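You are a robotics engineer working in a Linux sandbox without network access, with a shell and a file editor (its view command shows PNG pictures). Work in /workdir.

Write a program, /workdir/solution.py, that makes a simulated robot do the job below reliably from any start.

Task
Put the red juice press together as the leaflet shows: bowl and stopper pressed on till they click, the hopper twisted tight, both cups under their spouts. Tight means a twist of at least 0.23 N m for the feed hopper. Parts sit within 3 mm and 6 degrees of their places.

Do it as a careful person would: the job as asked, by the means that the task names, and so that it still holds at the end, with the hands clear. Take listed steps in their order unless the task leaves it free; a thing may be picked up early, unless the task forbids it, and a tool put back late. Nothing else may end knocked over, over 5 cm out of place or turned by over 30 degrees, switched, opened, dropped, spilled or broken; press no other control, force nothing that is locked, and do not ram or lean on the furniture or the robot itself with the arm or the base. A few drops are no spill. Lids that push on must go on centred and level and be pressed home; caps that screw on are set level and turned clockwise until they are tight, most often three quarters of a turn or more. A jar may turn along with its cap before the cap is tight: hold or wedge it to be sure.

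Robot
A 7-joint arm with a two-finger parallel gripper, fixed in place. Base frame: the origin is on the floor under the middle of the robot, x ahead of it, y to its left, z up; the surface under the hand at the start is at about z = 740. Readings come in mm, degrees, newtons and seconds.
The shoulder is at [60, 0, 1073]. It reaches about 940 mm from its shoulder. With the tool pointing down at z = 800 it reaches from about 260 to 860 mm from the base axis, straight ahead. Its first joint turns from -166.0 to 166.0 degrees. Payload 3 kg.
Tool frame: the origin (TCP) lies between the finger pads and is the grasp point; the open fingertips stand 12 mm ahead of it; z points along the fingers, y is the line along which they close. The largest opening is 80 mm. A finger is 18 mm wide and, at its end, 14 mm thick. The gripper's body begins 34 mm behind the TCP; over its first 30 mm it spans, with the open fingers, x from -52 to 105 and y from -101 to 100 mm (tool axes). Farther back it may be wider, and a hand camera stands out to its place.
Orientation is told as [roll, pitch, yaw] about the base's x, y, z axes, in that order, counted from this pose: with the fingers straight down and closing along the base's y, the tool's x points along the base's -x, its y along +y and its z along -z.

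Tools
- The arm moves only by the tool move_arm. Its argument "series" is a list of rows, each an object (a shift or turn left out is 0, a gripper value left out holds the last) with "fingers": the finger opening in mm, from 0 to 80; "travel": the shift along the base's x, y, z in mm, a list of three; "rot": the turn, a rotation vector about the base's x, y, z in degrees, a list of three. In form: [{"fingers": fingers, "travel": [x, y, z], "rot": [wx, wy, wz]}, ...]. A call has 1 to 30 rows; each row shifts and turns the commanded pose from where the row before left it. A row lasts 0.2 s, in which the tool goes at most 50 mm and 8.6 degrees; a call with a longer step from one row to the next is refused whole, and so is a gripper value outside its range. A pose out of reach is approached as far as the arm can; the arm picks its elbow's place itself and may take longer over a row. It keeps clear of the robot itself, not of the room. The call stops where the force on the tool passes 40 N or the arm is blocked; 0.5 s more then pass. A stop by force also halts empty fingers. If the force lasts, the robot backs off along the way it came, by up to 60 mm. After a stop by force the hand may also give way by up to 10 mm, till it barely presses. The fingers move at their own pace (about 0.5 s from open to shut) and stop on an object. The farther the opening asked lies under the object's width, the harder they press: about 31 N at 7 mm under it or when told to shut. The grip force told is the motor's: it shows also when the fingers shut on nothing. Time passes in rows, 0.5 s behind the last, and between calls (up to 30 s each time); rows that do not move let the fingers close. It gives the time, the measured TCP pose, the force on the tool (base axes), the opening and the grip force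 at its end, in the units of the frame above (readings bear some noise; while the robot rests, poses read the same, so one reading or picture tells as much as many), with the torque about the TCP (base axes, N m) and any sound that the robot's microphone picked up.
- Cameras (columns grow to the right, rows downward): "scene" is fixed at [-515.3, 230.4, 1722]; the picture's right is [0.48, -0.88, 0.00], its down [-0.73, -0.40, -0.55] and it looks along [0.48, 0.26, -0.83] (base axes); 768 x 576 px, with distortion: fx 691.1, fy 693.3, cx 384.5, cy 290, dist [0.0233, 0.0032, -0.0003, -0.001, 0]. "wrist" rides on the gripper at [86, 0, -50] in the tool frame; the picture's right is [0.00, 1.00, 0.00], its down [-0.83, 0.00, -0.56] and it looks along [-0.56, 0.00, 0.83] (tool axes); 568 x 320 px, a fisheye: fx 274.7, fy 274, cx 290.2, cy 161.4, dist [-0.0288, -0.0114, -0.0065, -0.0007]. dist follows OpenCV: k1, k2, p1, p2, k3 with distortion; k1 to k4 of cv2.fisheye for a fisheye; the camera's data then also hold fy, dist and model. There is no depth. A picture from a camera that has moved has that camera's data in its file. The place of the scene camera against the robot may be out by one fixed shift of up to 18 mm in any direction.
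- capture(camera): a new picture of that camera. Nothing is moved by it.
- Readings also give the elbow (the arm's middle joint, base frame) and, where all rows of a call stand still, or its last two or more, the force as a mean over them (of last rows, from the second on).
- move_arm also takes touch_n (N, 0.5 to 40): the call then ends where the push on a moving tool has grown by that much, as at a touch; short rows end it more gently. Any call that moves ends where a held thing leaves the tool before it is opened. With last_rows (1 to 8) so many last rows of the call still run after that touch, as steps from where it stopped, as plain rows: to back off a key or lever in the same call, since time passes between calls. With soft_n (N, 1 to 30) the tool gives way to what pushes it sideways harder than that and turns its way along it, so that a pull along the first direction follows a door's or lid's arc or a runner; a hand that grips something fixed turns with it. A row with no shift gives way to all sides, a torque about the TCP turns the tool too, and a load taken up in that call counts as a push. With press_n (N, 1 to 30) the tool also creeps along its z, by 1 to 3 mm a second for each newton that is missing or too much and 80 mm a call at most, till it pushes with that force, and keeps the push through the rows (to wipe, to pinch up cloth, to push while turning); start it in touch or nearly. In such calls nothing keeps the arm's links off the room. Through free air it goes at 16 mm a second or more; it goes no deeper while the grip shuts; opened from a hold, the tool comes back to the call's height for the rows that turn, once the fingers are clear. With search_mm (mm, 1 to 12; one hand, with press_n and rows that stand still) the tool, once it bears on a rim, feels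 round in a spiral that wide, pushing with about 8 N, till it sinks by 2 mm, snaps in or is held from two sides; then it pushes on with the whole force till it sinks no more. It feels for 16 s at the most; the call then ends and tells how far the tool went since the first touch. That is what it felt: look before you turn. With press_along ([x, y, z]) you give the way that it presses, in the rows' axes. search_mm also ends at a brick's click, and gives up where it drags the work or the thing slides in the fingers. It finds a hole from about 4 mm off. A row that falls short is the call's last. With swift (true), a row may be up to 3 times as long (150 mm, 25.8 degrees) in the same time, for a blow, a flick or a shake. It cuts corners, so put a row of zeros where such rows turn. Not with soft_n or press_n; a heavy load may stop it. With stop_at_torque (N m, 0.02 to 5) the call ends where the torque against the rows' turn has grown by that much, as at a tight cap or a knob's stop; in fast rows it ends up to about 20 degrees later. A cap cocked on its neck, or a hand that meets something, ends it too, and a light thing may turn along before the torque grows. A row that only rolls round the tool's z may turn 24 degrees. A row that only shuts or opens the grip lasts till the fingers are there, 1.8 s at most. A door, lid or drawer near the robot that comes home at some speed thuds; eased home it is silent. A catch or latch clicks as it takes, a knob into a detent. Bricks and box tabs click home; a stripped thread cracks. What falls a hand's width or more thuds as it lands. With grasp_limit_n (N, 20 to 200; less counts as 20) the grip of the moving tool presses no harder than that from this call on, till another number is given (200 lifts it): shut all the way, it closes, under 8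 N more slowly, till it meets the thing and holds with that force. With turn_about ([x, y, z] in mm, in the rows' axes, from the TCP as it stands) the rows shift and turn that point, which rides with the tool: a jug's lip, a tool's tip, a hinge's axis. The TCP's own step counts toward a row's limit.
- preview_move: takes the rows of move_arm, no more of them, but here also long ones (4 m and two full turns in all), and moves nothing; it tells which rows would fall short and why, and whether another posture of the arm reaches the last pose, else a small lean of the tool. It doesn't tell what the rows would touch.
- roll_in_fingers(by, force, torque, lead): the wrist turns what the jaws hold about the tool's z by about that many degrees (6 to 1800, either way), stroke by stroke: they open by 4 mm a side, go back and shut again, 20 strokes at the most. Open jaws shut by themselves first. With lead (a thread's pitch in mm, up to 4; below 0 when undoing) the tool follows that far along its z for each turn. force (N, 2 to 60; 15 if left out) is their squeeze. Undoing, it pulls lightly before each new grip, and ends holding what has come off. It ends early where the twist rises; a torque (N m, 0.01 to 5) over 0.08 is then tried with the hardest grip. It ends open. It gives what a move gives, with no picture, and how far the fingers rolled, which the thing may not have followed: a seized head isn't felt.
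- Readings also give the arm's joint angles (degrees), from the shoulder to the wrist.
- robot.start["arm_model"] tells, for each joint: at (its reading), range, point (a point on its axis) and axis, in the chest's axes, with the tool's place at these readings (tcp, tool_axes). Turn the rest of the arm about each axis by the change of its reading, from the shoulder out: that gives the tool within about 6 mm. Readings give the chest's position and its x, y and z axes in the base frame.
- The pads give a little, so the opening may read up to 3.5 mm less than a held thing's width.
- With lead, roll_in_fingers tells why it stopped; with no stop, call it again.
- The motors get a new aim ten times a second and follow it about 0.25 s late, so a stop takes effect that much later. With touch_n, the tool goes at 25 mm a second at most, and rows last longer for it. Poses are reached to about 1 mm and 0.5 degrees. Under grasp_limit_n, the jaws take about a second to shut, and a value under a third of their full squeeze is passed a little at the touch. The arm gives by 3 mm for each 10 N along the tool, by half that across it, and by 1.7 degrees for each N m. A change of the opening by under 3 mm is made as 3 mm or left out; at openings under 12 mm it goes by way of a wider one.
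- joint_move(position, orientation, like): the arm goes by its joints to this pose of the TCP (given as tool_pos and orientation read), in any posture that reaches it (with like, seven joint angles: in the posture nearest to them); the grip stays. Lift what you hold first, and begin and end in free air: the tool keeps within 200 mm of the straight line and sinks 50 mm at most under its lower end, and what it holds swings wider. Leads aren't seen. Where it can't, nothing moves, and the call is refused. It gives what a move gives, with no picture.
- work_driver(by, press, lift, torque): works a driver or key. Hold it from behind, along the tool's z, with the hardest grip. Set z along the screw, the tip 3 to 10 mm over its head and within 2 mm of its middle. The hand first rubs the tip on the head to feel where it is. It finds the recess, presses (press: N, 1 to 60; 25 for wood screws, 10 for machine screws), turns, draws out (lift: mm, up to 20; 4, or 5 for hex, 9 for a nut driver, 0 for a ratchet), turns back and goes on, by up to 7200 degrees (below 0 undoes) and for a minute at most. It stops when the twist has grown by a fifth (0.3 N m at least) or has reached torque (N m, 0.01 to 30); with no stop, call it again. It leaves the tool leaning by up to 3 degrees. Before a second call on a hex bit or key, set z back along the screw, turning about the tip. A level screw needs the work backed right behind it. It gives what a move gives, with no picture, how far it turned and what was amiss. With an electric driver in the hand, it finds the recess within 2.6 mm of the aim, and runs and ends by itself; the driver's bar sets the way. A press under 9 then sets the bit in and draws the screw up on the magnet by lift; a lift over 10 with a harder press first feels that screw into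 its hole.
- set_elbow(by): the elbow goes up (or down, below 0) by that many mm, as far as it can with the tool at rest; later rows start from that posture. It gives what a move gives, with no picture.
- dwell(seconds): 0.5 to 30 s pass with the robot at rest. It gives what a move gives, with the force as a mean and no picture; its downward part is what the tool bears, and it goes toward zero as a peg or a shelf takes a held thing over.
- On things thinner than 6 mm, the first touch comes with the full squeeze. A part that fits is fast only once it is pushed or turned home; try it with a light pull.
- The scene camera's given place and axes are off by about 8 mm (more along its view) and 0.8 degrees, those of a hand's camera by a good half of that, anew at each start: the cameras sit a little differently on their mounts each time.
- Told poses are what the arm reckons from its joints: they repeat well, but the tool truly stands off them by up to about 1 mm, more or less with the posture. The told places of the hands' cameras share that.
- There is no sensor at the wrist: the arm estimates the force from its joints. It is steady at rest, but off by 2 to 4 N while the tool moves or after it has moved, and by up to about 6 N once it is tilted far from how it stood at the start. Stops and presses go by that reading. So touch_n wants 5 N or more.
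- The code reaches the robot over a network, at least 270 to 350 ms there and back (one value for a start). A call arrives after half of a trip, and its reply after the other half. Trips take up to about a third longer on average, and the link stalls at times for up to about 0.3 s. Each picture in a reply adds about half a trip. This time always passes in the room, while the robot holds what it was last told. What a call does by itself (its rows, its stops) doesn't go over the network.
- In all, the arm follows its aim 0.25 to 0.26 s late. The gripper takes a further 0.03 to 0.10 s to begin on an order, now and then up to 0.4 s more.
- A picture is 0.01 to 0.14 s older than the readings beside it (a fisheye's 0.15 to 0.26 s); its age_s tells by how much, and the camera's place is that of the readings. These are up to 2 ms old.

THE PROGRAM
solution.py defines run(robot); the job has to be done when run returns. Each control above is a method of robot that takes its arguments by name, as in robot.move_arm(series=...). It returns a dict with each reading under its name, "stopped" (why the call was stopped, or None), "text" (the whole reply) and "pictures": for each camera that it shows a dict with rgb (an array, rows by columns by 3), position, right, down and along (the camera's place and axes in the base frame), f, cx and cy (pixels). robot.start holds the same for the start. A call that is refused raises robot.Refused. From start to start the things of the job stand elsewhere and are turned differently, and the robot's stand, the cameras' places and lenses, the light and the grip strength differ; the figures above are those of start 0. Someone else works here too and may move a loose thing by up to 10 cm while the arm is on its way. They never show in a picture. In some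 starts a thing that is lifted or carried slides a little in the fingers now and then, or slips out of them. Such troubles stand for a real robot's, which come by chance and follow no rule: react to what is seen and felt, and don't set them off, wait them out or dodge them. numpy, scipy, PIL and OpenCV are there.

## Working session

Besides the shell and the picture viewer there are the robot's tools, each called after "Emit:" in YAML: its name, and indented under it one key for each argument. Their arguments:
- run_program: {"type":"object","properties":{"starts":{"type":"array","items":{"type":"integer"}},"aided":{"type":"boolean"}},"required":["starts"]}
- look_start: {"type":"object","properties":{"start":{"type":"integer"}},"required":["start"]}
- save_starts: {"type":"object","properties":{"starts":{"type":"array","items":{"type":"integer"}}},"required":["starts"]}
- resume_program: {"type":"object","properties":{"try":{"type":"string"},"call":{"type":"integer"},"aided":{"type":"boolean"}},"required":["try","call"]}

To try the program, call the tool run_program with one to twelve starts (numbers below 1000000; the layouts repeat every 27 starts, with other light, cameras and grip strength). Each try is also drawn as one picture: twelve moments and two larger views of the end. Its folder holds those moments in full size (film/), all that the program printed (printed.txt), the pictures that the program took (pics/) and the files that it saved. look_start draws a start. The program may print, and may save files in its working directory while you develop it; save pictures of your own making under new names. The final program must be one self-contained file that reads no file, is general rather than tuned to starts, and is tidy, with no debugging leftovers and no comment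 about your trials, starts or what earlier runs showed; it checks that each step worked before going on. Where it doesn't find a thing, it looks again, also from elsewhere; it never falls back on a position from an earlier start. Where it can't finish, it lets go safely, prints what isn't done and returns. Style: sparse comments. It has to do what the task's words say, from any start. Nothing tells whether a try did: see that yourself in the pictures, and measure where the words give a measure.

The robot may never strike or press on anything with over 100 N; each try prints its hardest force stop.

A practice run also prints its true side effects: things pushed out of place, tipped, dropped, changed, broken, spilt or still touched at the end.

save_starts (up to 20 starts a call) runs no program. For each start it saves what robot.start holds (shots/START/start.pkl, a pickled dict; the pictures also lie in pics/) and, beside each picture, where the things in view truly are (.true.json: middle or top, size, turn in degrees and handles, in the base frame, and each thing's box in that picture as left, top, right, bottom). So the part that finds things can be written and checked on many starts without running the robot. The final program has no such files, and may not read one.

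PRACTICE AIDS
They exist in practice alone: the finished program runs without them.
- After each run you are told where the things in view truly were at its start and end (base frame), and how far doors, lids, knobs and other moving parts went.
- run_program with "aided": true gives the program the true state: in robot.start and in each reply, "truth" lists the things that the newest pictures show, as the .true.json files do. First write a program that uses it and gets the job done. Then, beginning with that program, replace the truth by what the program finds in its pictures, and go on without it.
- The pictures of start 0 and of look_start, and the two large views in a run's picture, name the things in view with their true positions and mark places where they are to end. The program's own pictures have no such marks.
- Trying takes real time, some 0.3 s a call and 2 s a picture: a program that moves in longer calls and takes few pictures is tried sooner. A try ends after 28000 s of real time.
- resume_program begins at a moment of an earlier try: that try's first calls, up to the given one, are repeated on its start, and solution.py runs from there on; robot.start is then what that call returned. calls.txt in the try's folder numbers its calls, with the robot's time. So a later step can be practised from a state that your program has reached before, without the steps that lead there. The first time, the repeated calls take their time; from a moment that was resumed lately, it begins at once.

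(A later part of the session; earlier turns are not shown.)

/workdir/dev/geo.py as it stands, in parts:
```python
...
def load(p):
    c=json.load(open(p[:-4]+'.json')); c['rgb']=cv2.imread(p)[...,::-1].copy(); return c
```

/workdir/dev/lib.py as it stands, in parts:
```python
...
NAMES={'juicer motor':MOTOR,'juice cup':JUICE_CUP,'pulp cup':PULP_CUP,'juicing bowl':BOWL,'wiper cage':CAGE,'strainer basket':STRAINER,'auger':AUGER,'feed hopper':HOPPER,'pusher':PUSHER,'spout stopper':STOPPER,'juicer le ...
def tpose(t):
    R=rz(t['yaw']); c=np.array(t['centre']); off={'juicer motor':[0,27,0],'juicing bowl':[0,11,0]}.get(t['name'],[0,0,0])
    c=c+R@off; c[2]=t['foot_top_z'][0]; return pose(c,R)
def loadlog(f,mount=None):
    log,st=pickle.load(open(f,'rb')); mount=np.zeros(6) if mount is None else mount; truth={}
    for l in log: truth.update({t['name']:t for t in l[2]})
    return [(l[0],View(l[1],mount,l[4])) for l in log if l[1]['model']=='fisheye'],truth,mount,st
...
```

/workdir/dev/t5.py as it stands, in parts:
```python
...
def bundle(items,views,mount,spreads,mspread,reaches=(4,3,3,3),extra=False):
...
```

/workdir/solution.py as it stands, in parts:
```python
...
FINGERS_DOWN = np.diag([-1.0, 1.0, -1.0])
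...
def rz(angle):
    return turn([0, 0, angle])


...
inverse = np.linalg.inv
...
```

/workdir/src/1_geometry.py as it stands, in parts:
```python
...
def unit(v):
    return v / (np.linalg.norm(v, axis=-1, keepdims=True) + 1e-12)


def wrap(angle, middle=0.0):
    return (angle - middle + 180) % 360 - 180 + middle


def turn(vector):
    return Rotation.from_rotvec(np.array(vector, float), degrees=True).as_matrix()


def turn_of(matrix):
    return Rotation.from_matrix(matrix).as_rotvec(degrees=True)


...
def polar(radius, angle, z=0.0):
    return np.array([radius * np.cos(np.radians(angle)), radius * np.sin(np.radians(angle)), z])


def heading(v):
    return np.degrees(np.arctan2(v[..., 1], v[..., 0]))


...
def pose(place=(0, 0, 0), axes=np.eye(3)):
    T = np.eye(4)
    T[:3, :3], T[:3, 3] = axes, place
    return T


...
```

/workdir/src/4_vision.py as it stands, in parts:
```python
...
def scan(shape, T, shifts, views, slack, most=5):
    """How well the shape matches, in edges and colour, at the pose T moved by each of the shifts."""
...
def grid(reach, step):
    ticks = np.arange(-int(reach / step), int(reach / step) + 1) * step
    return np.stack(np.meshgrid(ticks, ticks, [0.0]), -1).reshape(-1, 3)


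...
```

```bash
cd /workdir; cut -c1-260 runs/011_start26/printed.txt | grep -n "touch\|rows\|grip\|snap\|pop" | sed -n 1,75p | cut -c1-250
```

```text
4:4 grip 0 -> [105.6, 568.6, 814.7] [-0.2, -0.1, 85.4] F [1.4, -2.5, 2.5] [0.25, 0.16, 0.01] 58.7 34.8 |  {}
11:11 go [360.8 376.2 800. ] {'touch_n': 6} -> [360.9, 377.0, 826.6] [0.0, 0.0, -92.8] F [2.3, 0.8, -1.2] [-0.13, 0.41, -0.06] 56.6 34.7 | stopped in row 5: the force on the tool changed by as much a {}
13:13 grip 70 -> [360.3, 375.9, 826.9] [0.0, 0.0, -92.8] F [1.9, 0.4, -1.2] [-0.11, 0.44, -0.01] 69.7 0.1 |  {}
17:17 grip 80 -> [434.1, 218.5, 900.0] [-0.1, -0.1, 30.5] F [0.0, 0.9, -3.8] [-0.19, 0.15, -0.02] 79.6 0.2 |  {}
19:19 grip 0 -> [433.6, 218.4, 812.7] [0.0, -0.2, 30.5] F [0.8, 2.7, -1.8] [-0.26, 0.05, 0.04] 56.4 36.2 |  {}
26:26 go [469.4 458.  800. ] {'touch_n': 6} -> [469.2, 458.3, 816.6] [0.0, 0.1, -13.3] F [-0.9, -0.2, 0.1] [0.09, -0.06, -0.04] 56.4 35.7 | stopped in row 8: the force on the tool changed by as much a {}
28:28 grip 70 -> [469.2, 458.4, 816.6] [0.0, 0.1, -13.3] F [-1.0, -0.2, -0.3] [0.1, -0.07, -0.04] 70.5 0.1 |  {}
33:33 grip 80 -> [294.9, 717.4, 825.2] [0.1, 0.0, 71.8] F [-1.6, 2.1, 0.1] [-0.41, -0.11, -0.21] 75.8 0.0 |  {}
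38:38 go [365.8 482.6 935. ] {'touch_n': 6} -> [366.2, 481.5, 934.3] [-0.1, -0.3, 74.8] F [0.0, -0.2, -4.3] [0.07, 0.08, 0.14] 75.8 0.1 |  {}
39:39 go [365.8 482.6 900. ] {'touch_n': 6} -> [366.3, 481.9, 916.9] [0.0, -0.1, 74.8] F [0.2, -1.6, -0.7] [0.25, 0.21, 0.03] 75.8 0.0 | stopped in row 11: the force on the tool changed by as much  {}
40:40 rows {'travel': [0, 0, 0]} x5 {'press_n': 25} -> [366.1, 482.0, 915.5] [-0.1, -0.4, 74.8] F [-6.1, -9.5, 25.4] [0.06, 0.29, 0.01] 75.8 0.1 |  {'heard': 'snap'}
42:42 grip 55 -> [366.5, 481.7, 904.4] [-0.1, -0.1, 74.8] F [0.6, 0.1, -0.9] [0.02, 0.07, 0.1] 54.7 0.2 |  {}
48:48 grip 75 -> [13.8, 708.5, 811.3] [0.0, 0.2, 93.6] F [0.2, 1.8, -0.7] [-0.06, -0.04, 0.11] 65.9 0.1 |  {}
53:53 go [365.8 482.6 925. ] {'touch_n': 6} -> [366.2, 482.6, 925.6] [-0.1, 0.0, 58.0] F [0.7, 1.0, -3.8] [-0.11, 0.11, 0.21] 65.9 0.1 |  {}
54:54 go [365.8 482.6 890. ] {'touch_n': 6} -> [366.2, 482.8, 910.1] [-0.1, 0.0, 58.0] F [0.8, -2.2, -1.9] [0.17, 0.03, 0.0] 65.9 0.0 | stopped in row 11: the force on the tool changed by as much  {}
56:56 grip 50 -> [366.3, 482.8, 910.1] [-0.1, 0.0, 57.8] F [1.2, -1.1, -2.6] [0.09, 0.01, 0.04] 49.8 0.1 |  {}
62:62 grip 60 -> [635.2, 202.0, 817.3] [0.2, 0.0, 19.2] F [-0.6, -0.5, -1.5] [0.12, -0.02, 0.01] 51.1 0.0 |  {}
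67:67 go [365.8 482.6 925. ] {'touch_n': 6} -> [366.5, 482.9, 925.0] [0.1, 0.2, 57.1] F [1.4, 1.4, -2.6] [-0.06, 0.26, 0.09] 51.1 0.0 |  {}
68:68 go [365.8 482.6 900. ] {'touch_n': 6} -> [366.6, 482.5, 912.6] [0.2, 0.2, 57.1] F [2.3, -1.0, -2.6] [0.08, 0.39, 0.07] 51.1 0.0 | stopped in row 9: the force on the tool changed by as much a {}
70:70 rows {'travel': [0, 0, 0]} x5 {'press_n': 15} -> [366.9, 482.8, 912.5] [0.4, 0.0, 57.2] F [-0.8, -7.2, 14.9] [0.12, 0.52, 0.13] 51.1 0.0 |  {}
71:71 grip 35 -> [366.9, 483.1, 904.5] [0.1, 0.0, 57.2] F [0.2, -0.8, -1.1] [0.13, -0.01, 0.0] 35.0 0.1 |  {}
77:77 grip 0 -> [523.5, 280.6, 817.9] [0.1, -0.1, 31.6] F [0.8, 0.0, 0.0] [0.14, 0.13, -0.03] 13.5 35.9 |  {}
82:82 go [365.8 482.6 950. ] {'touch_n': 6} -> [365.8, 482.4, 950.6] [0.1, 0.1, 57.8] F [-0.3, 1.8, -4.0] [-0.07, 0.02, 0.14] 13.5 36.1 |  {}
83:83 go [365.8 482.6 900. ] {'touch_n': 6} -> [365.9, 482.1, 935.7] [0.1, 0.0, 57.8] F [0.1, 0.4, -1.3] [-0.02, 0.02, 0.02] 13.5 36.1 | stopped in row 10: the force on the tool changed by as much  {}
85:85 rows {'rot': [0, 0, -4]} x6 {'press_n': 8, 'stop_at_torque': 0.3} -> [365.0, 481.8, 924.6] [0.2, 0.0, 33.9] F [2.1, 1.7, -5.7] [0.01, -0.01, 0.01] 13.5 36.5 |  {}
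87:87 rows {'rot': [0, 0, -4]} x6 {'press_n': 8, 'stop_at_torque': 0.3} -> [365.8, 482.8, 920.6] [0.2, -0.3, 10.1] F [1.2, 1.2, 5.1] [-0.14, 0.12, 0.19] 13.5 35.8 |  {}
89:89 rows {'rot': [0, 0, -4]} x6 {'press_n': 8, 'stop_at_torque': 0.3} -> [366.0, 482.9, 920.0] [0.2, -0.1, -14.1] F [0.3, -0.4, 5.9] [0.04, -0.03, 0.19] 13.5 36.2 |  {}
91:91 grip 30 -> [366.0, 482.9, 919.9] [0.2, -0.1, -14.1] F [-0.9, -0.7, -2.4] [0.16, -0.14, 0.02] 30.6 0.1 |  {}
97:97 grip 0 -> [742.0, 319.9, 801.9] [-0.2, 0.1, 25.0] F [1.3, -0.4, -1.4] [0.15, 0.32, -0.07] 48.8 35.6 |  {}
102:102 go [365.8 482.6 955. ] {'touch_n': 6} -> [365.8, 482.9, 975.4] [0.2, 0.0, 147.5] F [1.2, 0.9, -2.3] [0.15, 0.12, 0.15] 48.1 35.9 | stopped in row 14: the force on the tool changed by as much  {}
104:104 rows {'rot': [0, 0, -4]} x6 {'press_n': 8, 'stop_at_torque': 0.4} -> [366.0, 482.7, 974.5] [0.2, 0.0, 123.8] F [1.1, -3.4, 7.8] [-0.06, 0.33, 0.03] 48.1 35.3 |  {}
107:106 rows {'rot': [0, 0, -4]} x6 {'press_n': 8, 'stop_at_torque': 0.4} -> [365.9, 482.7, 973.7] [0.2, 0.0, 99.8] F [-2.2, -1.7, 6.0] [-0.14, -0.03, 0.12] 48.1 35.2 |  {}
110:108 rows {'rot': [0, 0, -4]} x6 {'press_n': 8, 'stop_at_torque': 0.4} -> [366.2, 482.7, 972.9] [0.2, 0.0, 75.9] F [-1.1, -2.9, 8.3] [0.0, 0.15, 0.15] 48.1 35.4 |  {}
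113:110 rows {'rot': [0, 0, -4]} x6 {'press_n': 8, 'stop_at_torque': 0.4} -> [365.9, 482.8, 972.0] [0.0, -0.3, 56.2] F [-1.1, -2.4, -1.3] [0.15, 0.04, 0.01] 48.3 35.8 | stopped in row 6: the torque grew by the amount asked; the c {}
116:112 grip 75 -> [365.9, 482.9, 972.1] [0.0, -0.3, 56.2] F [0.2, -1.0, -0.9] [0.08, 0.11, 0.1] 75.2 0.2 |  {}
122:118 grip 0 -> [610.2, 386.5, 824.4] [-0.1, 0.2, 35.1] F [-0.1, 0.2, -2.0] [0.14, 0.09, 0.04] 26.8 35.7 |  {}
127:123 go [ 365.8  482.6 1020. ] {'touch_n': 6} -> [365.7, 483.6, 1020.0] [0.0, 0.1, 57.4] F [0.0, 0.5, -2.1] [0.03, 0.08, 0.05] 26.8 35.9 |  {}
128:124 go [365.8 482.6 980. ] {'touch_n': 6} -> [365.9, 483.1, 1004.0] [0.0, 0.1, 57.4] F [-0.8, -0.5, -0.6] [0.14, -0.09, -0.02] 26.8 35.9 | stopped in row 11: the force on the tool changed by as much  {}
130:126 grip 45 -> [365.9, 483.1, 1004.0] [0.0, 0.1, 57.4] F [-1.0, -0.2, -1.1] [0.13, -0.11, -0.03] 44.8 0.0 |  {}
138:134 grip 0 -> [93.4, 793.5, 767.7] [-0.1, -21.9, 87.8] F [2.0, -1.2, -2.2] [0.28, 0.15, -0.06] 16.9 35.9 |  {}
145:141 go [361.5 402.2 870.7] {'touch_n': 6} -> [362.1, 401.7, 882.1] [0.0, -21.9, 87.3] F [-1.7, -0.7, -1.1] [0.15, -0.12, -0.07] 17.7 35.6 | stopped in row 7: the force on the tool changed by as much a {}
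147:144 rows {'travel': [0, 0, 0]} x5 {'press_n': 10, 'press_along': [0, 0, -1]} -> [362.9, 401.2, 878.3] [0.0, -21.8, 87.4] F [-3.4, -7.2, 2.3] [0.26, -0.08, -0.01] 17.7 35.5 |  {}
149:146 rows {'travel': [0, 0, 0]} x5 {'press_n': 20, 'press_along': [0, 0, -1]} -> [362.9, 401.2, 877.8] [0.0, -22.1, 87.3] F [-5.1, -8.9, 19.5] [0.25, 0.03, -0.01] 17.9 36.0 |  {}
151:148 rows {'travel': [0, 0, 0]} x5 {'press_n': 30, 'press_along': [0, 0, -1]} -> [362.9, 401.2, 877.6] [-0.1, -22.2, 87.4] F [-6.9, -9.9, 29.1] [0.26, 0.12, 0.0] 17.9 36.1 |  {}
153:150 grip 30 -> [362.7, 401.0, 878.5] [-0.1, -22.2, 87.4] F [-0.9, -1.1, -2.9] [0.29, 0.0, -0.04] 29.6 0.1 |  {}
```

```bash
cd /workdir; cat runs/013_start26/printed.txt | cut -c1-240 | head -30; grep -n "def run" -A60 runs/011_start26/solution.py | cut -c1-220 | tail -42
```

```text
1 go [362.7 401.  879.6] {} -> [362.7, 401.2, 881.7] [0.0, -22.0, 87.4] F [-2.0, -1.2, 2.4] [0.18, -0.1, -0.07] 17.7 35.9 |  {}
      {'name': 'spout stopper', 'centre': [362.0, 403.0, 873.0], 'size': [19.0, 19.0, 22.0], 'yaw': 105.0, 'tilt': 0, 'foot_top_z': [862.0, 884.0]}
3 grip 24 -> [362.2, 401.3, 880.1] [0.0, -21.8, 87.3] F [-1.6, 0.6, -2.2] [0.1, -0.09, -0.08] 23.8 0.0 |  {}
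      {'name': 'spout stopper', 'centre': [362.0, 402.0, 869.0], 'size': [19.0, 19.0, 22.0], 'yaw': 104.0, 'tilt': 0, 'foot_top_z': [858.0, 880.0]}
5 go [362.7 401.  884.6] {} -> [362.6, 401.2, 885.0] [0.0, -21.8, 87.3] F [0.9, 1.7, -2.9] [-0.03, 0.14, -0.2] 23.8 0.0 |  {}
6 grip 0 -> [362.6, 401.2, 884.9] [0.0, -21.8, 87.3] F [0.9, 1.8, -2.8] [-0.02, 0.13, -0.21] 17.5 36.4 |  {}
      {'name': 'spout stopper', 'centre': [362.0, 402.0, 869.0], 'size': [19.0, 19.0, 22.0], 'yaw': 104.0, 'tilt': 0, 'foot_top_z': [858.0, 880.0]}
8 rows {'travel': [0, 0, -2]} x4 {} -> [362.7, 401.4, 884.7] [-0.1, -21.9, 87.3] F [0.3, 1.3, 2.0] [-0.03, 0.15, -0.21] 17.5 36.3 |  {}
9 rows {'travel': [0, 0, -2]} x4 {} -> [363.0, 401.5, 884.7] [-0.1, -22.0, 87.3] F [-0.4, 0.9, 6.7] [-0.03, 0.16, -0.21] 17.5 35.8 |  {}
10 rows {'travel': [0, 0, -2]} x4 {} -> [363.3, 401.7, 884.7] [-0.1, -22.1, 87.3] F [-1.4, 0.3, 11.5] [-0.03, 0.18, -0.21] 17.5 35.6 |  {}
11 rows {'travel': [0, 0, -2]} x4 {} -> [363.2, 401.8, 884.6] [-0.2, -22.1, 87.3] F [-1.0, -0.9, 16.0] [-0.05, 0.18, -0.2] 17.5 36.3 |  {}
12 rows {'travel': [0, 0, -2]} x4 {} -> [362.6, 401.6, 883.5] [-0.2, -22.2, 87.5] F [-3.0, -2.0, 19.4] [0.03, 0.22, -0.2] 17.7 35.7 |  {'heard': 'snap'}
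      {'name': 'spout stopper', 'centre': [362.0, 403.0, 868.0], 'size': [19.0, 19.0, 22.0], 'yaw': 103.0, 'tilt': 0, 'foot_top_z': [857.0, 879.0]}
14 rows {'travel': [0, 0, -1.5]} x4 {} -> [362.6, 401.5, 883.4] [-0.3, -22.3, 87.5] F [-3.8, -2.4, 21.7] [0.04, 0.19, -0.2] 17.7 35.9 |  {}
15 rows {'travel': [0, 0, -1.5]} x4 {} -> [362.6, 401.5, 883.4] [-0.4, -22.4, 87.5] F [-5.0, -3.1, 25.9] [0.01, 0.18, -0.19] 17.7 35.9 |  {}
16 rows {'travel': [0, 0, -1.5]} x4 {} -> [362.6, 401.4, 883.3] [-0.4, -22.4, 87.5] F [-5.7, -3.7, 29.5] [-0.03, 0.2, -0.19] 17.7 35.9 |  {}
17 rows {'travel': [0, 0, -1.5]} x4 {} -> [362.6, 401.4, 883.2] [-0.5, -22.5, 87.5] F [-6.4, -4.1, 34.0] [-0.02, 0.17, -0.18] 17.7 36.4 |  {}
      {'name': 'spout stopper', 'centre': [362.0, 403.0, 868.0], 'size': [19.0, 19.0, 22.0], 'yaw': 102.0, 'tilt': 0, 'foot_top_z': [857.0, 879.0]}
19 rows {'travel': [0, 0, 2]} x4 {} -> [362.8, 401.5, 881.3] [-0.2, -22.3, 87.4] F [-5.1, -3.4, 23.7] [0.07, 0.1, -0.08] 17.9 35.7 |  {}
20 rows {'travel': [0, 0, 2]} x4 {} -> [362.9, 401.6, 881.2] [-0.2, -22.2, 87.4] F [-4.5, -3.3, 19.6] [0.03, 0.07, -0.07] 17.7 36.0 |  {}
21 rows {'travel': [0, 0, 2]} x4 {} -> [362.9, 401.6, 881.2] [-0.2, -22.1, 87.4] F [-3.3, -2.6, 15.0] [0.02, 0.07, -0.06] 17.7 36.5 |  {}
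22 rows {'travel': [0, 0, 2]} x4 {} -> [362.8, 401.6, 881.2] [-0.1, -22.1, 87.4] F [-2.3, -1.9, 10.1] [0.06, 0.06, -0.05] 17.7 35.6 |  {}
23 rows {'travel': [0, 0, 2]} x4 {} -> [362.9, 401.6, 881.2] [0.1, -22.0, 87.3] F [-0.9, -1.4, 5.3] [0.05, 0.13, -0.06] 17.7 35.6 |  {}
24 rows {'travel': [0, 0, 2]} x4 {} -> [362.8, 401.6, 881.3] [0.2, -21.9, 87.2] F [0.9, -0.4, 0.9] [0.1, 0.18, -0.08] 17.7 35.8 |  {}
25 rows {'travel': [0, 0, 2]} x4 {} -> [362.8, 401.6, 881.3] [0.2, -21.9, 87.3] F [1.3, -0.8, -1.8] [0.06, 0.16, -0.08] 17.7 36.0 |  {}
26 rows {'travel': [0, 0, 2]} x4 {} -> [362.8, 401.6, 881.3] [0.1, -21.8, 87.3] F [0.6, -2.3, -6.4] [0.04, 0.08, -0.07] 17.7 35.5 |  {}
27 rows {'travel': [0, 0, 2]} x4 {} -> [362.9, 402.1, 884.9] [0.0, -21.8, 87.3] F [2.0, 0.7, -1.9] [0.19, 0.19, -0.16] 17.7 35.9 |  {'heard': 'pop'}
28 rows {'travel': [0, 0, 2]} x4 {} -> [362.7, 402.2, 885.7] [0.1, -21.6, 87.2] F [2.4, 3.0, -5.0] [0.08, 0.14, -0.17] 17.7 35.6 |  {}
29 rows {'travel': [0, 0, 2]} x4 {} -> [362.5, 402.4, 886.5] [0.1, -21.6, 87.2] F [2.5, 4.3, -6.8] [0.02, 0.15, -0.19] 17.7 36.2 |  {}
30 rows {'travel': [0, 0, 2]} x4 {} -> [362.2, 402.4, 887.5] [0.1, -21.6, 87.3] F [2.9, 4.8, -15.1] [0.04, 0.16, -0.2] 17.7 36.0 |  {}
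16-        if w>1.5:
17-            a.jm(kin,[*p[:2],a.p[2]],R)
18-            if f is not None: a.grip(f)
19-        else: a.go([*p[:2],a.p[2]],R,fingers=f)
20-        if z<a.p[2]: a.z(z)
21-    for n,sx in (('juice cup',-68),('pulp cup',68)):
22-        p=C(n); over(p,900,az(p),80); a.z(813); a.grip(0); a.z(880); a.cap('wrist',n)
23-        q=ax+(rz(my)@[sx,-82,0])[:2]; over(q,900,az(q-ax+[60,0])); a.z(835); a.cap('wrist',n); a.z(800,step=3,touch_n=6); a.cap('wrist',n); a.grip(70); a.z(900); a.cap('wrist',n)
24-    n='juicing bowl'; by=T[n]['yaw']; p=C(n)+rz(by)@[0,11,0]; y=az(p)
25-    over(p,900,y,55); a.z(824); a.grip(80); a.z(990); a.cap('wrist',n)
26-    over(ax,990,y+my-by); a.cap('wrist',n); a.z(935,step=10,touch_n=6); a.z(900,step=2,touch_n=6); a.rows([{'travel':[0,0,0]}]*5,press_n=25); a.cap('wrist',n); a.grip(55); a.z(1000); a.cap('wrist',n)
27-    n='wiper cage'; p=C(n); y=az(p)
28-    over(p,880,y,50); a.z(811); a.grip(75); a.z(1010); a.cap('wrist',n)
29-    over(ax,1010,az(ax)); a.cap('wrist',n); a.z(925,step=10,touch_n=6); a.z(890,step=2,touch_n=6); a.cap('wrist',n); a.grip(50); a.z(1000); a.cap('wrist',n)
30-    n='strainer basket'; p=C(n); y=az(p)
31-    over(p,900,y,35); a.z(818); a.grip(60); a.z(1010); a.cap('wrist',n)
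32-    over(ax,1010,az(ax)); a.cap('wrist',n); a.z(925,step=10,touch_n=6); a.z(900,step=2,touch_n=6); a.cap('wrist',n); a.rows([{'travel':[0,0,0]}]*5,press_n=15); a.grip(35); a.z(1000); a.cap('wrist',n)
33-    n='auger'; p=C(n); y=az(p)
34-    over(p,900,y,35); a.z(817); a.grip(0); a.z(1000); a.cap('wrist',n)
35-    over(ax,1000,az(ax)); a.cap('wrist',n); a.z(950,step=10,touch_n=6); a.z(900,step=2,touch_n=6); a.cap('wrist',n)
36-    for i in range(3):
37-        a.rows([{'rot':[0,0,-4]}]*6,press_n=8,stop_at_torque=0.3); a.cap('wrist',n)
38-    a.grip(30); a.z(1000); a.cap('wrist',n)
39-    n='feed hopper'; p=C(n); y=az(p)
40-    over(p,900,y,80); a.z(802); a.grip(0); a.z(1000); a.cap('wrist',n)
41-    over(ax,1000,az(ax)+90); a.cap('wrist',n); a.z(955,step=2,touch_n=6); a.cap('wrist',n)
42-    for i in range(7):
43-        r=a.rows([{'rot':[0,0,-4]}]*6,press_n=8,stop_at_torque=0.4); a.cap('wrist',n,'bowl')
44-        if r['stopped']: break
45-    a.grip(75); a.z(1060); a.cap('wrist',n)
46-    n='pusher'; p=C(n); y=az(p)
47-    over(p,900,y,50); a.z(824); a.grip(0); a.z(1090); a.cap('wrist',n)
48-    over(ax,1090,az(ax)); a.cap('wrist',n); a.z(1020,step=10,touch_n=6); a.z(980,step=2,touch_n=6); a.cap('wrist',n); a.grip(45); a.z(1080); a.cap('wrist',n)
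49-    n='spout stopper'; p=C(n); sd=my-130
50-    R=down(az(p),22)
51-    over(p,900,R,35); a.cap('wrist',n); g=np.array([p[0],p[1],T[n]['foot_top_z'][0]+16]); a.go(g-R[:,2]*4+[0,0,30]); a.go(g-R[:,2]*4); a.grip(0); a.z(1080); a.cap('wrist',n)
52-    s=np.array([*(ax+(rz(sd)@[79,0,0])[:2]),863-7+16]); R=down(sd+180,22)
53-    t=s-R[:,2]*4; out=rz(sd)@[1,0,0]
54-    over(t+out*50,900,R); a.go(t+[0,0,14]); a.cap('wrist',n); a.go(t-[0,0,5],step=1.5,touch_n=6); a.cap('wrist',n); a.cap('scene')
55-    for f in (10,20,30):
56-        a.rows([{'travel':[0,0,0]}]*5,press_n=f,press_along=[0,0,-1]); a.cap('wrist',n)
57-    a.grip(30); a.go(a.p+out*40+[0,0,40]); a.cap('wrist',n,'cup','hopper','pusher'); a.cap('scene')
```

```bash
cd /workdir; python - <<'E'
exec(open('dev/lib.py').read())
for s in (0,3,5,12,17,30):
    st=pickle.load(open(f'shots/{s}/start.pkl','rb')); c=st['pictures']['wrist']
    T=pose(st['tool_pos'],Rotation.from_euler('xyz',st['orientation'],degrees=True).as_matrix()@FINGERS_DOWN)
    C=inverse(T)@pose(c['position'],np.array([c['right'],c['down'],c['along']]).T); print(s,C[:3,3],C[:3,:3].T.round(3).tolist(),st['tool_pos'],st['orientation'],c['rgb'].shape)
E
cat > dev/t6.py <<'E'
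exec(open('/workdir/dev/lib.py').read())
M=pickle.load(open('dev/mounts.pkl','rb'))
for f in sorted(glob.glob('runs/01[56]*/log.pkl')):
    V,truth,mount,st=loadlog(f); av=[v for t,v in V]; Tm=M[f][1]; t0=time.time(); L=tpose(truth['juicer leaflet'])
    av=[av[i] for i in (0,3,7,8) if i<len(av)]
    b=heading(Tm[:3,3]-[60,0,0]); G=grid(90,12); best=(0,)
    for c in grid(400,180)+Tm[:3,3]+polar(250,b):
        for y in np.arange(-60,61,6)+b-90:
            s=scan(LEAFLET,pose(c,rz(y)),G,av,5); k=s.argmax()
            if s[k]>best[0]: best=(s[k],pose(c+G[k],rz(y)))
    T,q=fit(LEAFLET,best[1],av,[15,15,1,0,0,5],(16,8))
    print(f[14:16],round(best[0],2),best[1][:2,3]-L[:2,3],T[:2,3]-L[:2,3],round(wrap(heading(T[:3,0])-heading(L[:3,0])),1),round(q,2),round(time.time()-t0,1))
E
python dev/t6.py
```

```text
0 [ 85.8   0.6 -49. ] [[-0.001, 1.0, 0.002], [-0.827, 0.0, -0.562], [-0.562, -0.002, 0.827]] [334.0, 398.6, 1061.8] [0.0, 0.0, 0.0] (320, 568, 3)
3 [ 85.5   -0.15 -47.8 ] [[-0.002, 1.0, -0.0], [-0.827, -0.002, -0.562], [-0.562, -0.001, 0.827]] [164.0, 409.3, 1069.4] [0.0, 0.0, -0.1] (320, 568, 3)
5 [ 86.6   -0.42 -48.8 ] [[0.001, 1.0, -0.0], [-0.827, 0.001, -0.563], [-0.563, 0.001, 0.827]] [385.0, 114.4, 1046.2] [0.1, 0.0, -0.2] (320, 568, 3)
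12 [ 86.2  -0.6 -49. ] [[0.001, 1.0, -0.001], [-0.828, 0.001, -0.561], [-0.561, 0.001, 0.828]] [496.4, 218.7, 1084.3] [0.0, 0.0, 0.0] (320, 568, 3)
17 [ 85.5  -0.3 -49.4] [[0.0, 1.0, 0.001], [-0.827, 0.001, -0.562], [-0.562, -0.0, 0.827]] [-89.0, -511.1, 1052.9] [0.0, 0.0, 0.0] (320, 568, 3)
30 [ 86.5   0.3 -49.4] [[-0.0, 1.0, -0.001], [-0.826, -0.001, -0.564], [-0.564, 0.001, 0.826]] [383.5, 407.6, 1035.9] [0.0, 0.0, 0.0] (320, 568, 3)
27 0.21 [  1.83 -13.48] [  0.93 -14.3 ] 0.0 0.56 1.9
29 0.16 [ 3.76 28.1 ] [-1.37  7.7 ] -0.0 0.53 1.6
28 0.14 [10.91  6.71] [0.2  3.77] -0.8 0.51 1.4
30 0.1 [ 5.16 18.92] [-4.66 -1.73] 0.7 0.46 1.5
31 0.14 [-3.24  3.86] [-8.81  5.74] -1.0 0.62 1.3
32 0.17 [-2.66  3.58] [-12.95  -2.91] -0.3 0.49 1.4
33 0.18 [3.92 5.75] [-0.97 -3.86] -0.1 0.58 1.4
34 0.16 [-4.95 -4.8 ] [ 2.3  -7.74] -0.8 0.56 1.5
35 0.15 [ 1.5  -2.37] [-3.88 -9.1 ] -0.7 0.71 1.4
37 0.12 [-3.16 -2.7 ] [-17.61  -9.95] 1.1 0.6 1.4
38 0.12 [  2.06 -25.07] [ -7.05 -13.2 ] 0.3 0.78 1.4
42 0.15 [-11.25  11.38] [-13.9   -3.15] 0.9 0.68 1.4
43 0.13 [4.09 9.51] [-4.37 -1.22] -0.0 0.74 1.3
44 0.12 [-4.28 -0.89] [-4.1  4.8] -0.6 0.62 1.5
```

```bash
cd /workdir; python - <<'E'
exec(open('dev/lib.py').read())
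for f in sorted(glob.glob('runs/01[56]*/log.pkl'))[:8]:
    log,st=pickle.load(open(f,'rb')); o=[]
    for l in log:
        c=l[1]
        if c['model']!='fisheye': continue
        C=inverse(l[3])@pose(c['position'],np.array([c['right'],c['down'],c['along']]).T); o.append(np.r_[C[:3,3],turn_of(C[:3,:3]@CAMERA_AXES)])
    s=int(f[14:16]); 
    if s<40:
        st=pickle.load(open(f'shots/{s}/start.pkl','rb')); c=st['pictures']['wrist']
        T=pose(st['tool_pos'],Rotation.from_euler('xyz',st['orientation'],degrees=True).as_matrix()@FINGERS_DOWN)
        C=inverse(T)@pose(c['position'],np.array([c['right'],c['down'],c['along']]).T)
    print(s,np.mean(o,0),np.std(o,0),np.r_[C[:3,3],turn_of(C[:3,:3]@CAMERA_AXES)])
print(np.array(o))
E
```

```text
27 [ 86.13   0.14 -49.43   0.01  -0.25   0.03] [0.46 0.69 0.3  0.07 0.08 0.14] [ 86.2   -0.3  -49.3   -0.09  -0.29  -0.03]
29 [ 86.27   0.27 -49.31  -0.01  -0.19   0.  ] [0.41 0.59 0.45 0.09 0.09 0.18] [ 86.8   -0.6  -49.4    0.01  -0.17  -0.06]
28 [ 86.32  -0.09 -48.95  -0.06  -0.22   0.12] [0.56 0.78 0.49 0.09 0.11 0.16] [ 86.4   -0.55 -49.    -0.1   -0.07   0.08]
30 [ 86.1    0.33 -49.42   0.02  -0.24   0.09] [0.31 0.55 0.3  0.08 0.1  0.19] [ 86.5    0.3  -49.4   -0.06  -0.32   0.01]
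31 [ 86.     0.06 -49.54  -0.    -0.23   0.05] [0.59 0.27 0.31 0.09 0.07 0.17] [ 86.    -0.41 -49.6    0.08  -0.29   0.01]
32 [ 86.22   0.03 -49.52   0.05  -0.22  -0.03] [0.41 0.56 0.43 0.1  0.08 0.15] [ 86.1   -0.6  -49.5    0.12  -0.23  -0.01]
33 [ 86.15  -0.11 -49.04   0.03  -0.24   0.05] [0.67 0.85 0.44 0.08 0.07 0.22] [ 86.2   -1.   -48.8    0.01  -0.22  -0.02]
34 [ 86.18   0.27 -49.27  -0.    -0.23   0.02] [0.46 0.59 0.28 0.12 0.09 0.14] [ 85.9   -0.41 -49.3   -0.06  -0.08  -0.09]
[[ 86.66   0.13 -48.74   0.01  -0.24   0.18]
 [ 86.58   0.55 -49.08   0.03  -0.35   0.06]
 [ 85.78  -0.17 -49.4    0.03  -0.05  -0.  ]
 [ 86.73   1.23 -48.83  -0.13  -0.35   0.01]
 [ 85.95  -0.84 -49.25  -0.19  -0.12  -0.32]
 [ 85.96   0.9  -49.63   0.03  -0.25   0.08]
 [ 85.7   -0.45 -49.15   0.02  -0.14  -0.23]
 [ 86.3    0.04 -49.42  -0.05  -0.22   0.16]
 [ 87.05   0.17 -49.62  -0.19  -0.16   0.14]
 [ 85.98   1.08 -49.45   0.18  -0.28   0.08]
 [ 86.     0.51 -49.17   0.06  -0.31   0.02]
 [ 85.43   0.12 -49.52   0.19  -0.25   0.05]]
```

```bash
cd /workdir; cat > dev/t7.py <<'E'
__name__='x'
exec(open('/workdir/dev/t5.py').read())
MT=pickle.load(open('dev/mounts_true.pkl','rb'))
NOM=pose([86.18,0.1,-49.3],turn([0,-.23,0])@unit(CAMERA_AXES).T)
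for f in sorted(glob.glob('runs/01[56]*/log.pkl'))[:6]:
    o=[]
    for a in (-1,0,.5,1):
        V,truth,mount,st=loadlog(f,MT[f].copy()); av=[v for t,v in V]
        log,_=pickle.load(open(f,'rb')); tools=[l[3] for l in log if l[1]['model']=='fisheye']
        for v,T in zip(av,tools):
            C=T@NOM; v.told_place=v.told_place+a*(C[:3,3]-v.told_place); v.told_axes=(turn(a*turn_of(C[:3,:3]@v.told_axes))@v.told_axes.T).T
        items=[(sh,tpose(truth[n])) for n,sh in NAMES.items() if truth[n]['tilt']==0 and sh is not LEAFLET]
        sp=[[.5,.5,.5,0,0,.3*(sh in(MOTOR,BOWL))] for sh,T in items]
        _,e,q=bundle(items,av,mount,sp,[9,9,9,1,1,1],reaches=(3,3)); o.append(round(q,3))
    print(f[14:16],o)
E
python dev/t7.py
```

```text
27 [np.float64(0.589), np.float64(0.623), np.float64(0.625), np.float64(0.616)]
29 [np.float64(0.492), np.float64(0.55), np.float64(0.556), np.float64(0.539)]
28 [np.float64(0.552), np.float64(0.607), np.float64(0.616), np.float64(0.609)]
30 [np.float64(0.527), np.float64(0.569), np.float64(0.566), np.float64(0.548)]
31 [np.float64(0.516), np.float64(0.551), np.float64(0.555), np.float64(0.548)]
32 [np.float64(0.552), np.float64(0.599), np.float64(0.602), np.float64(0.588)]
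```

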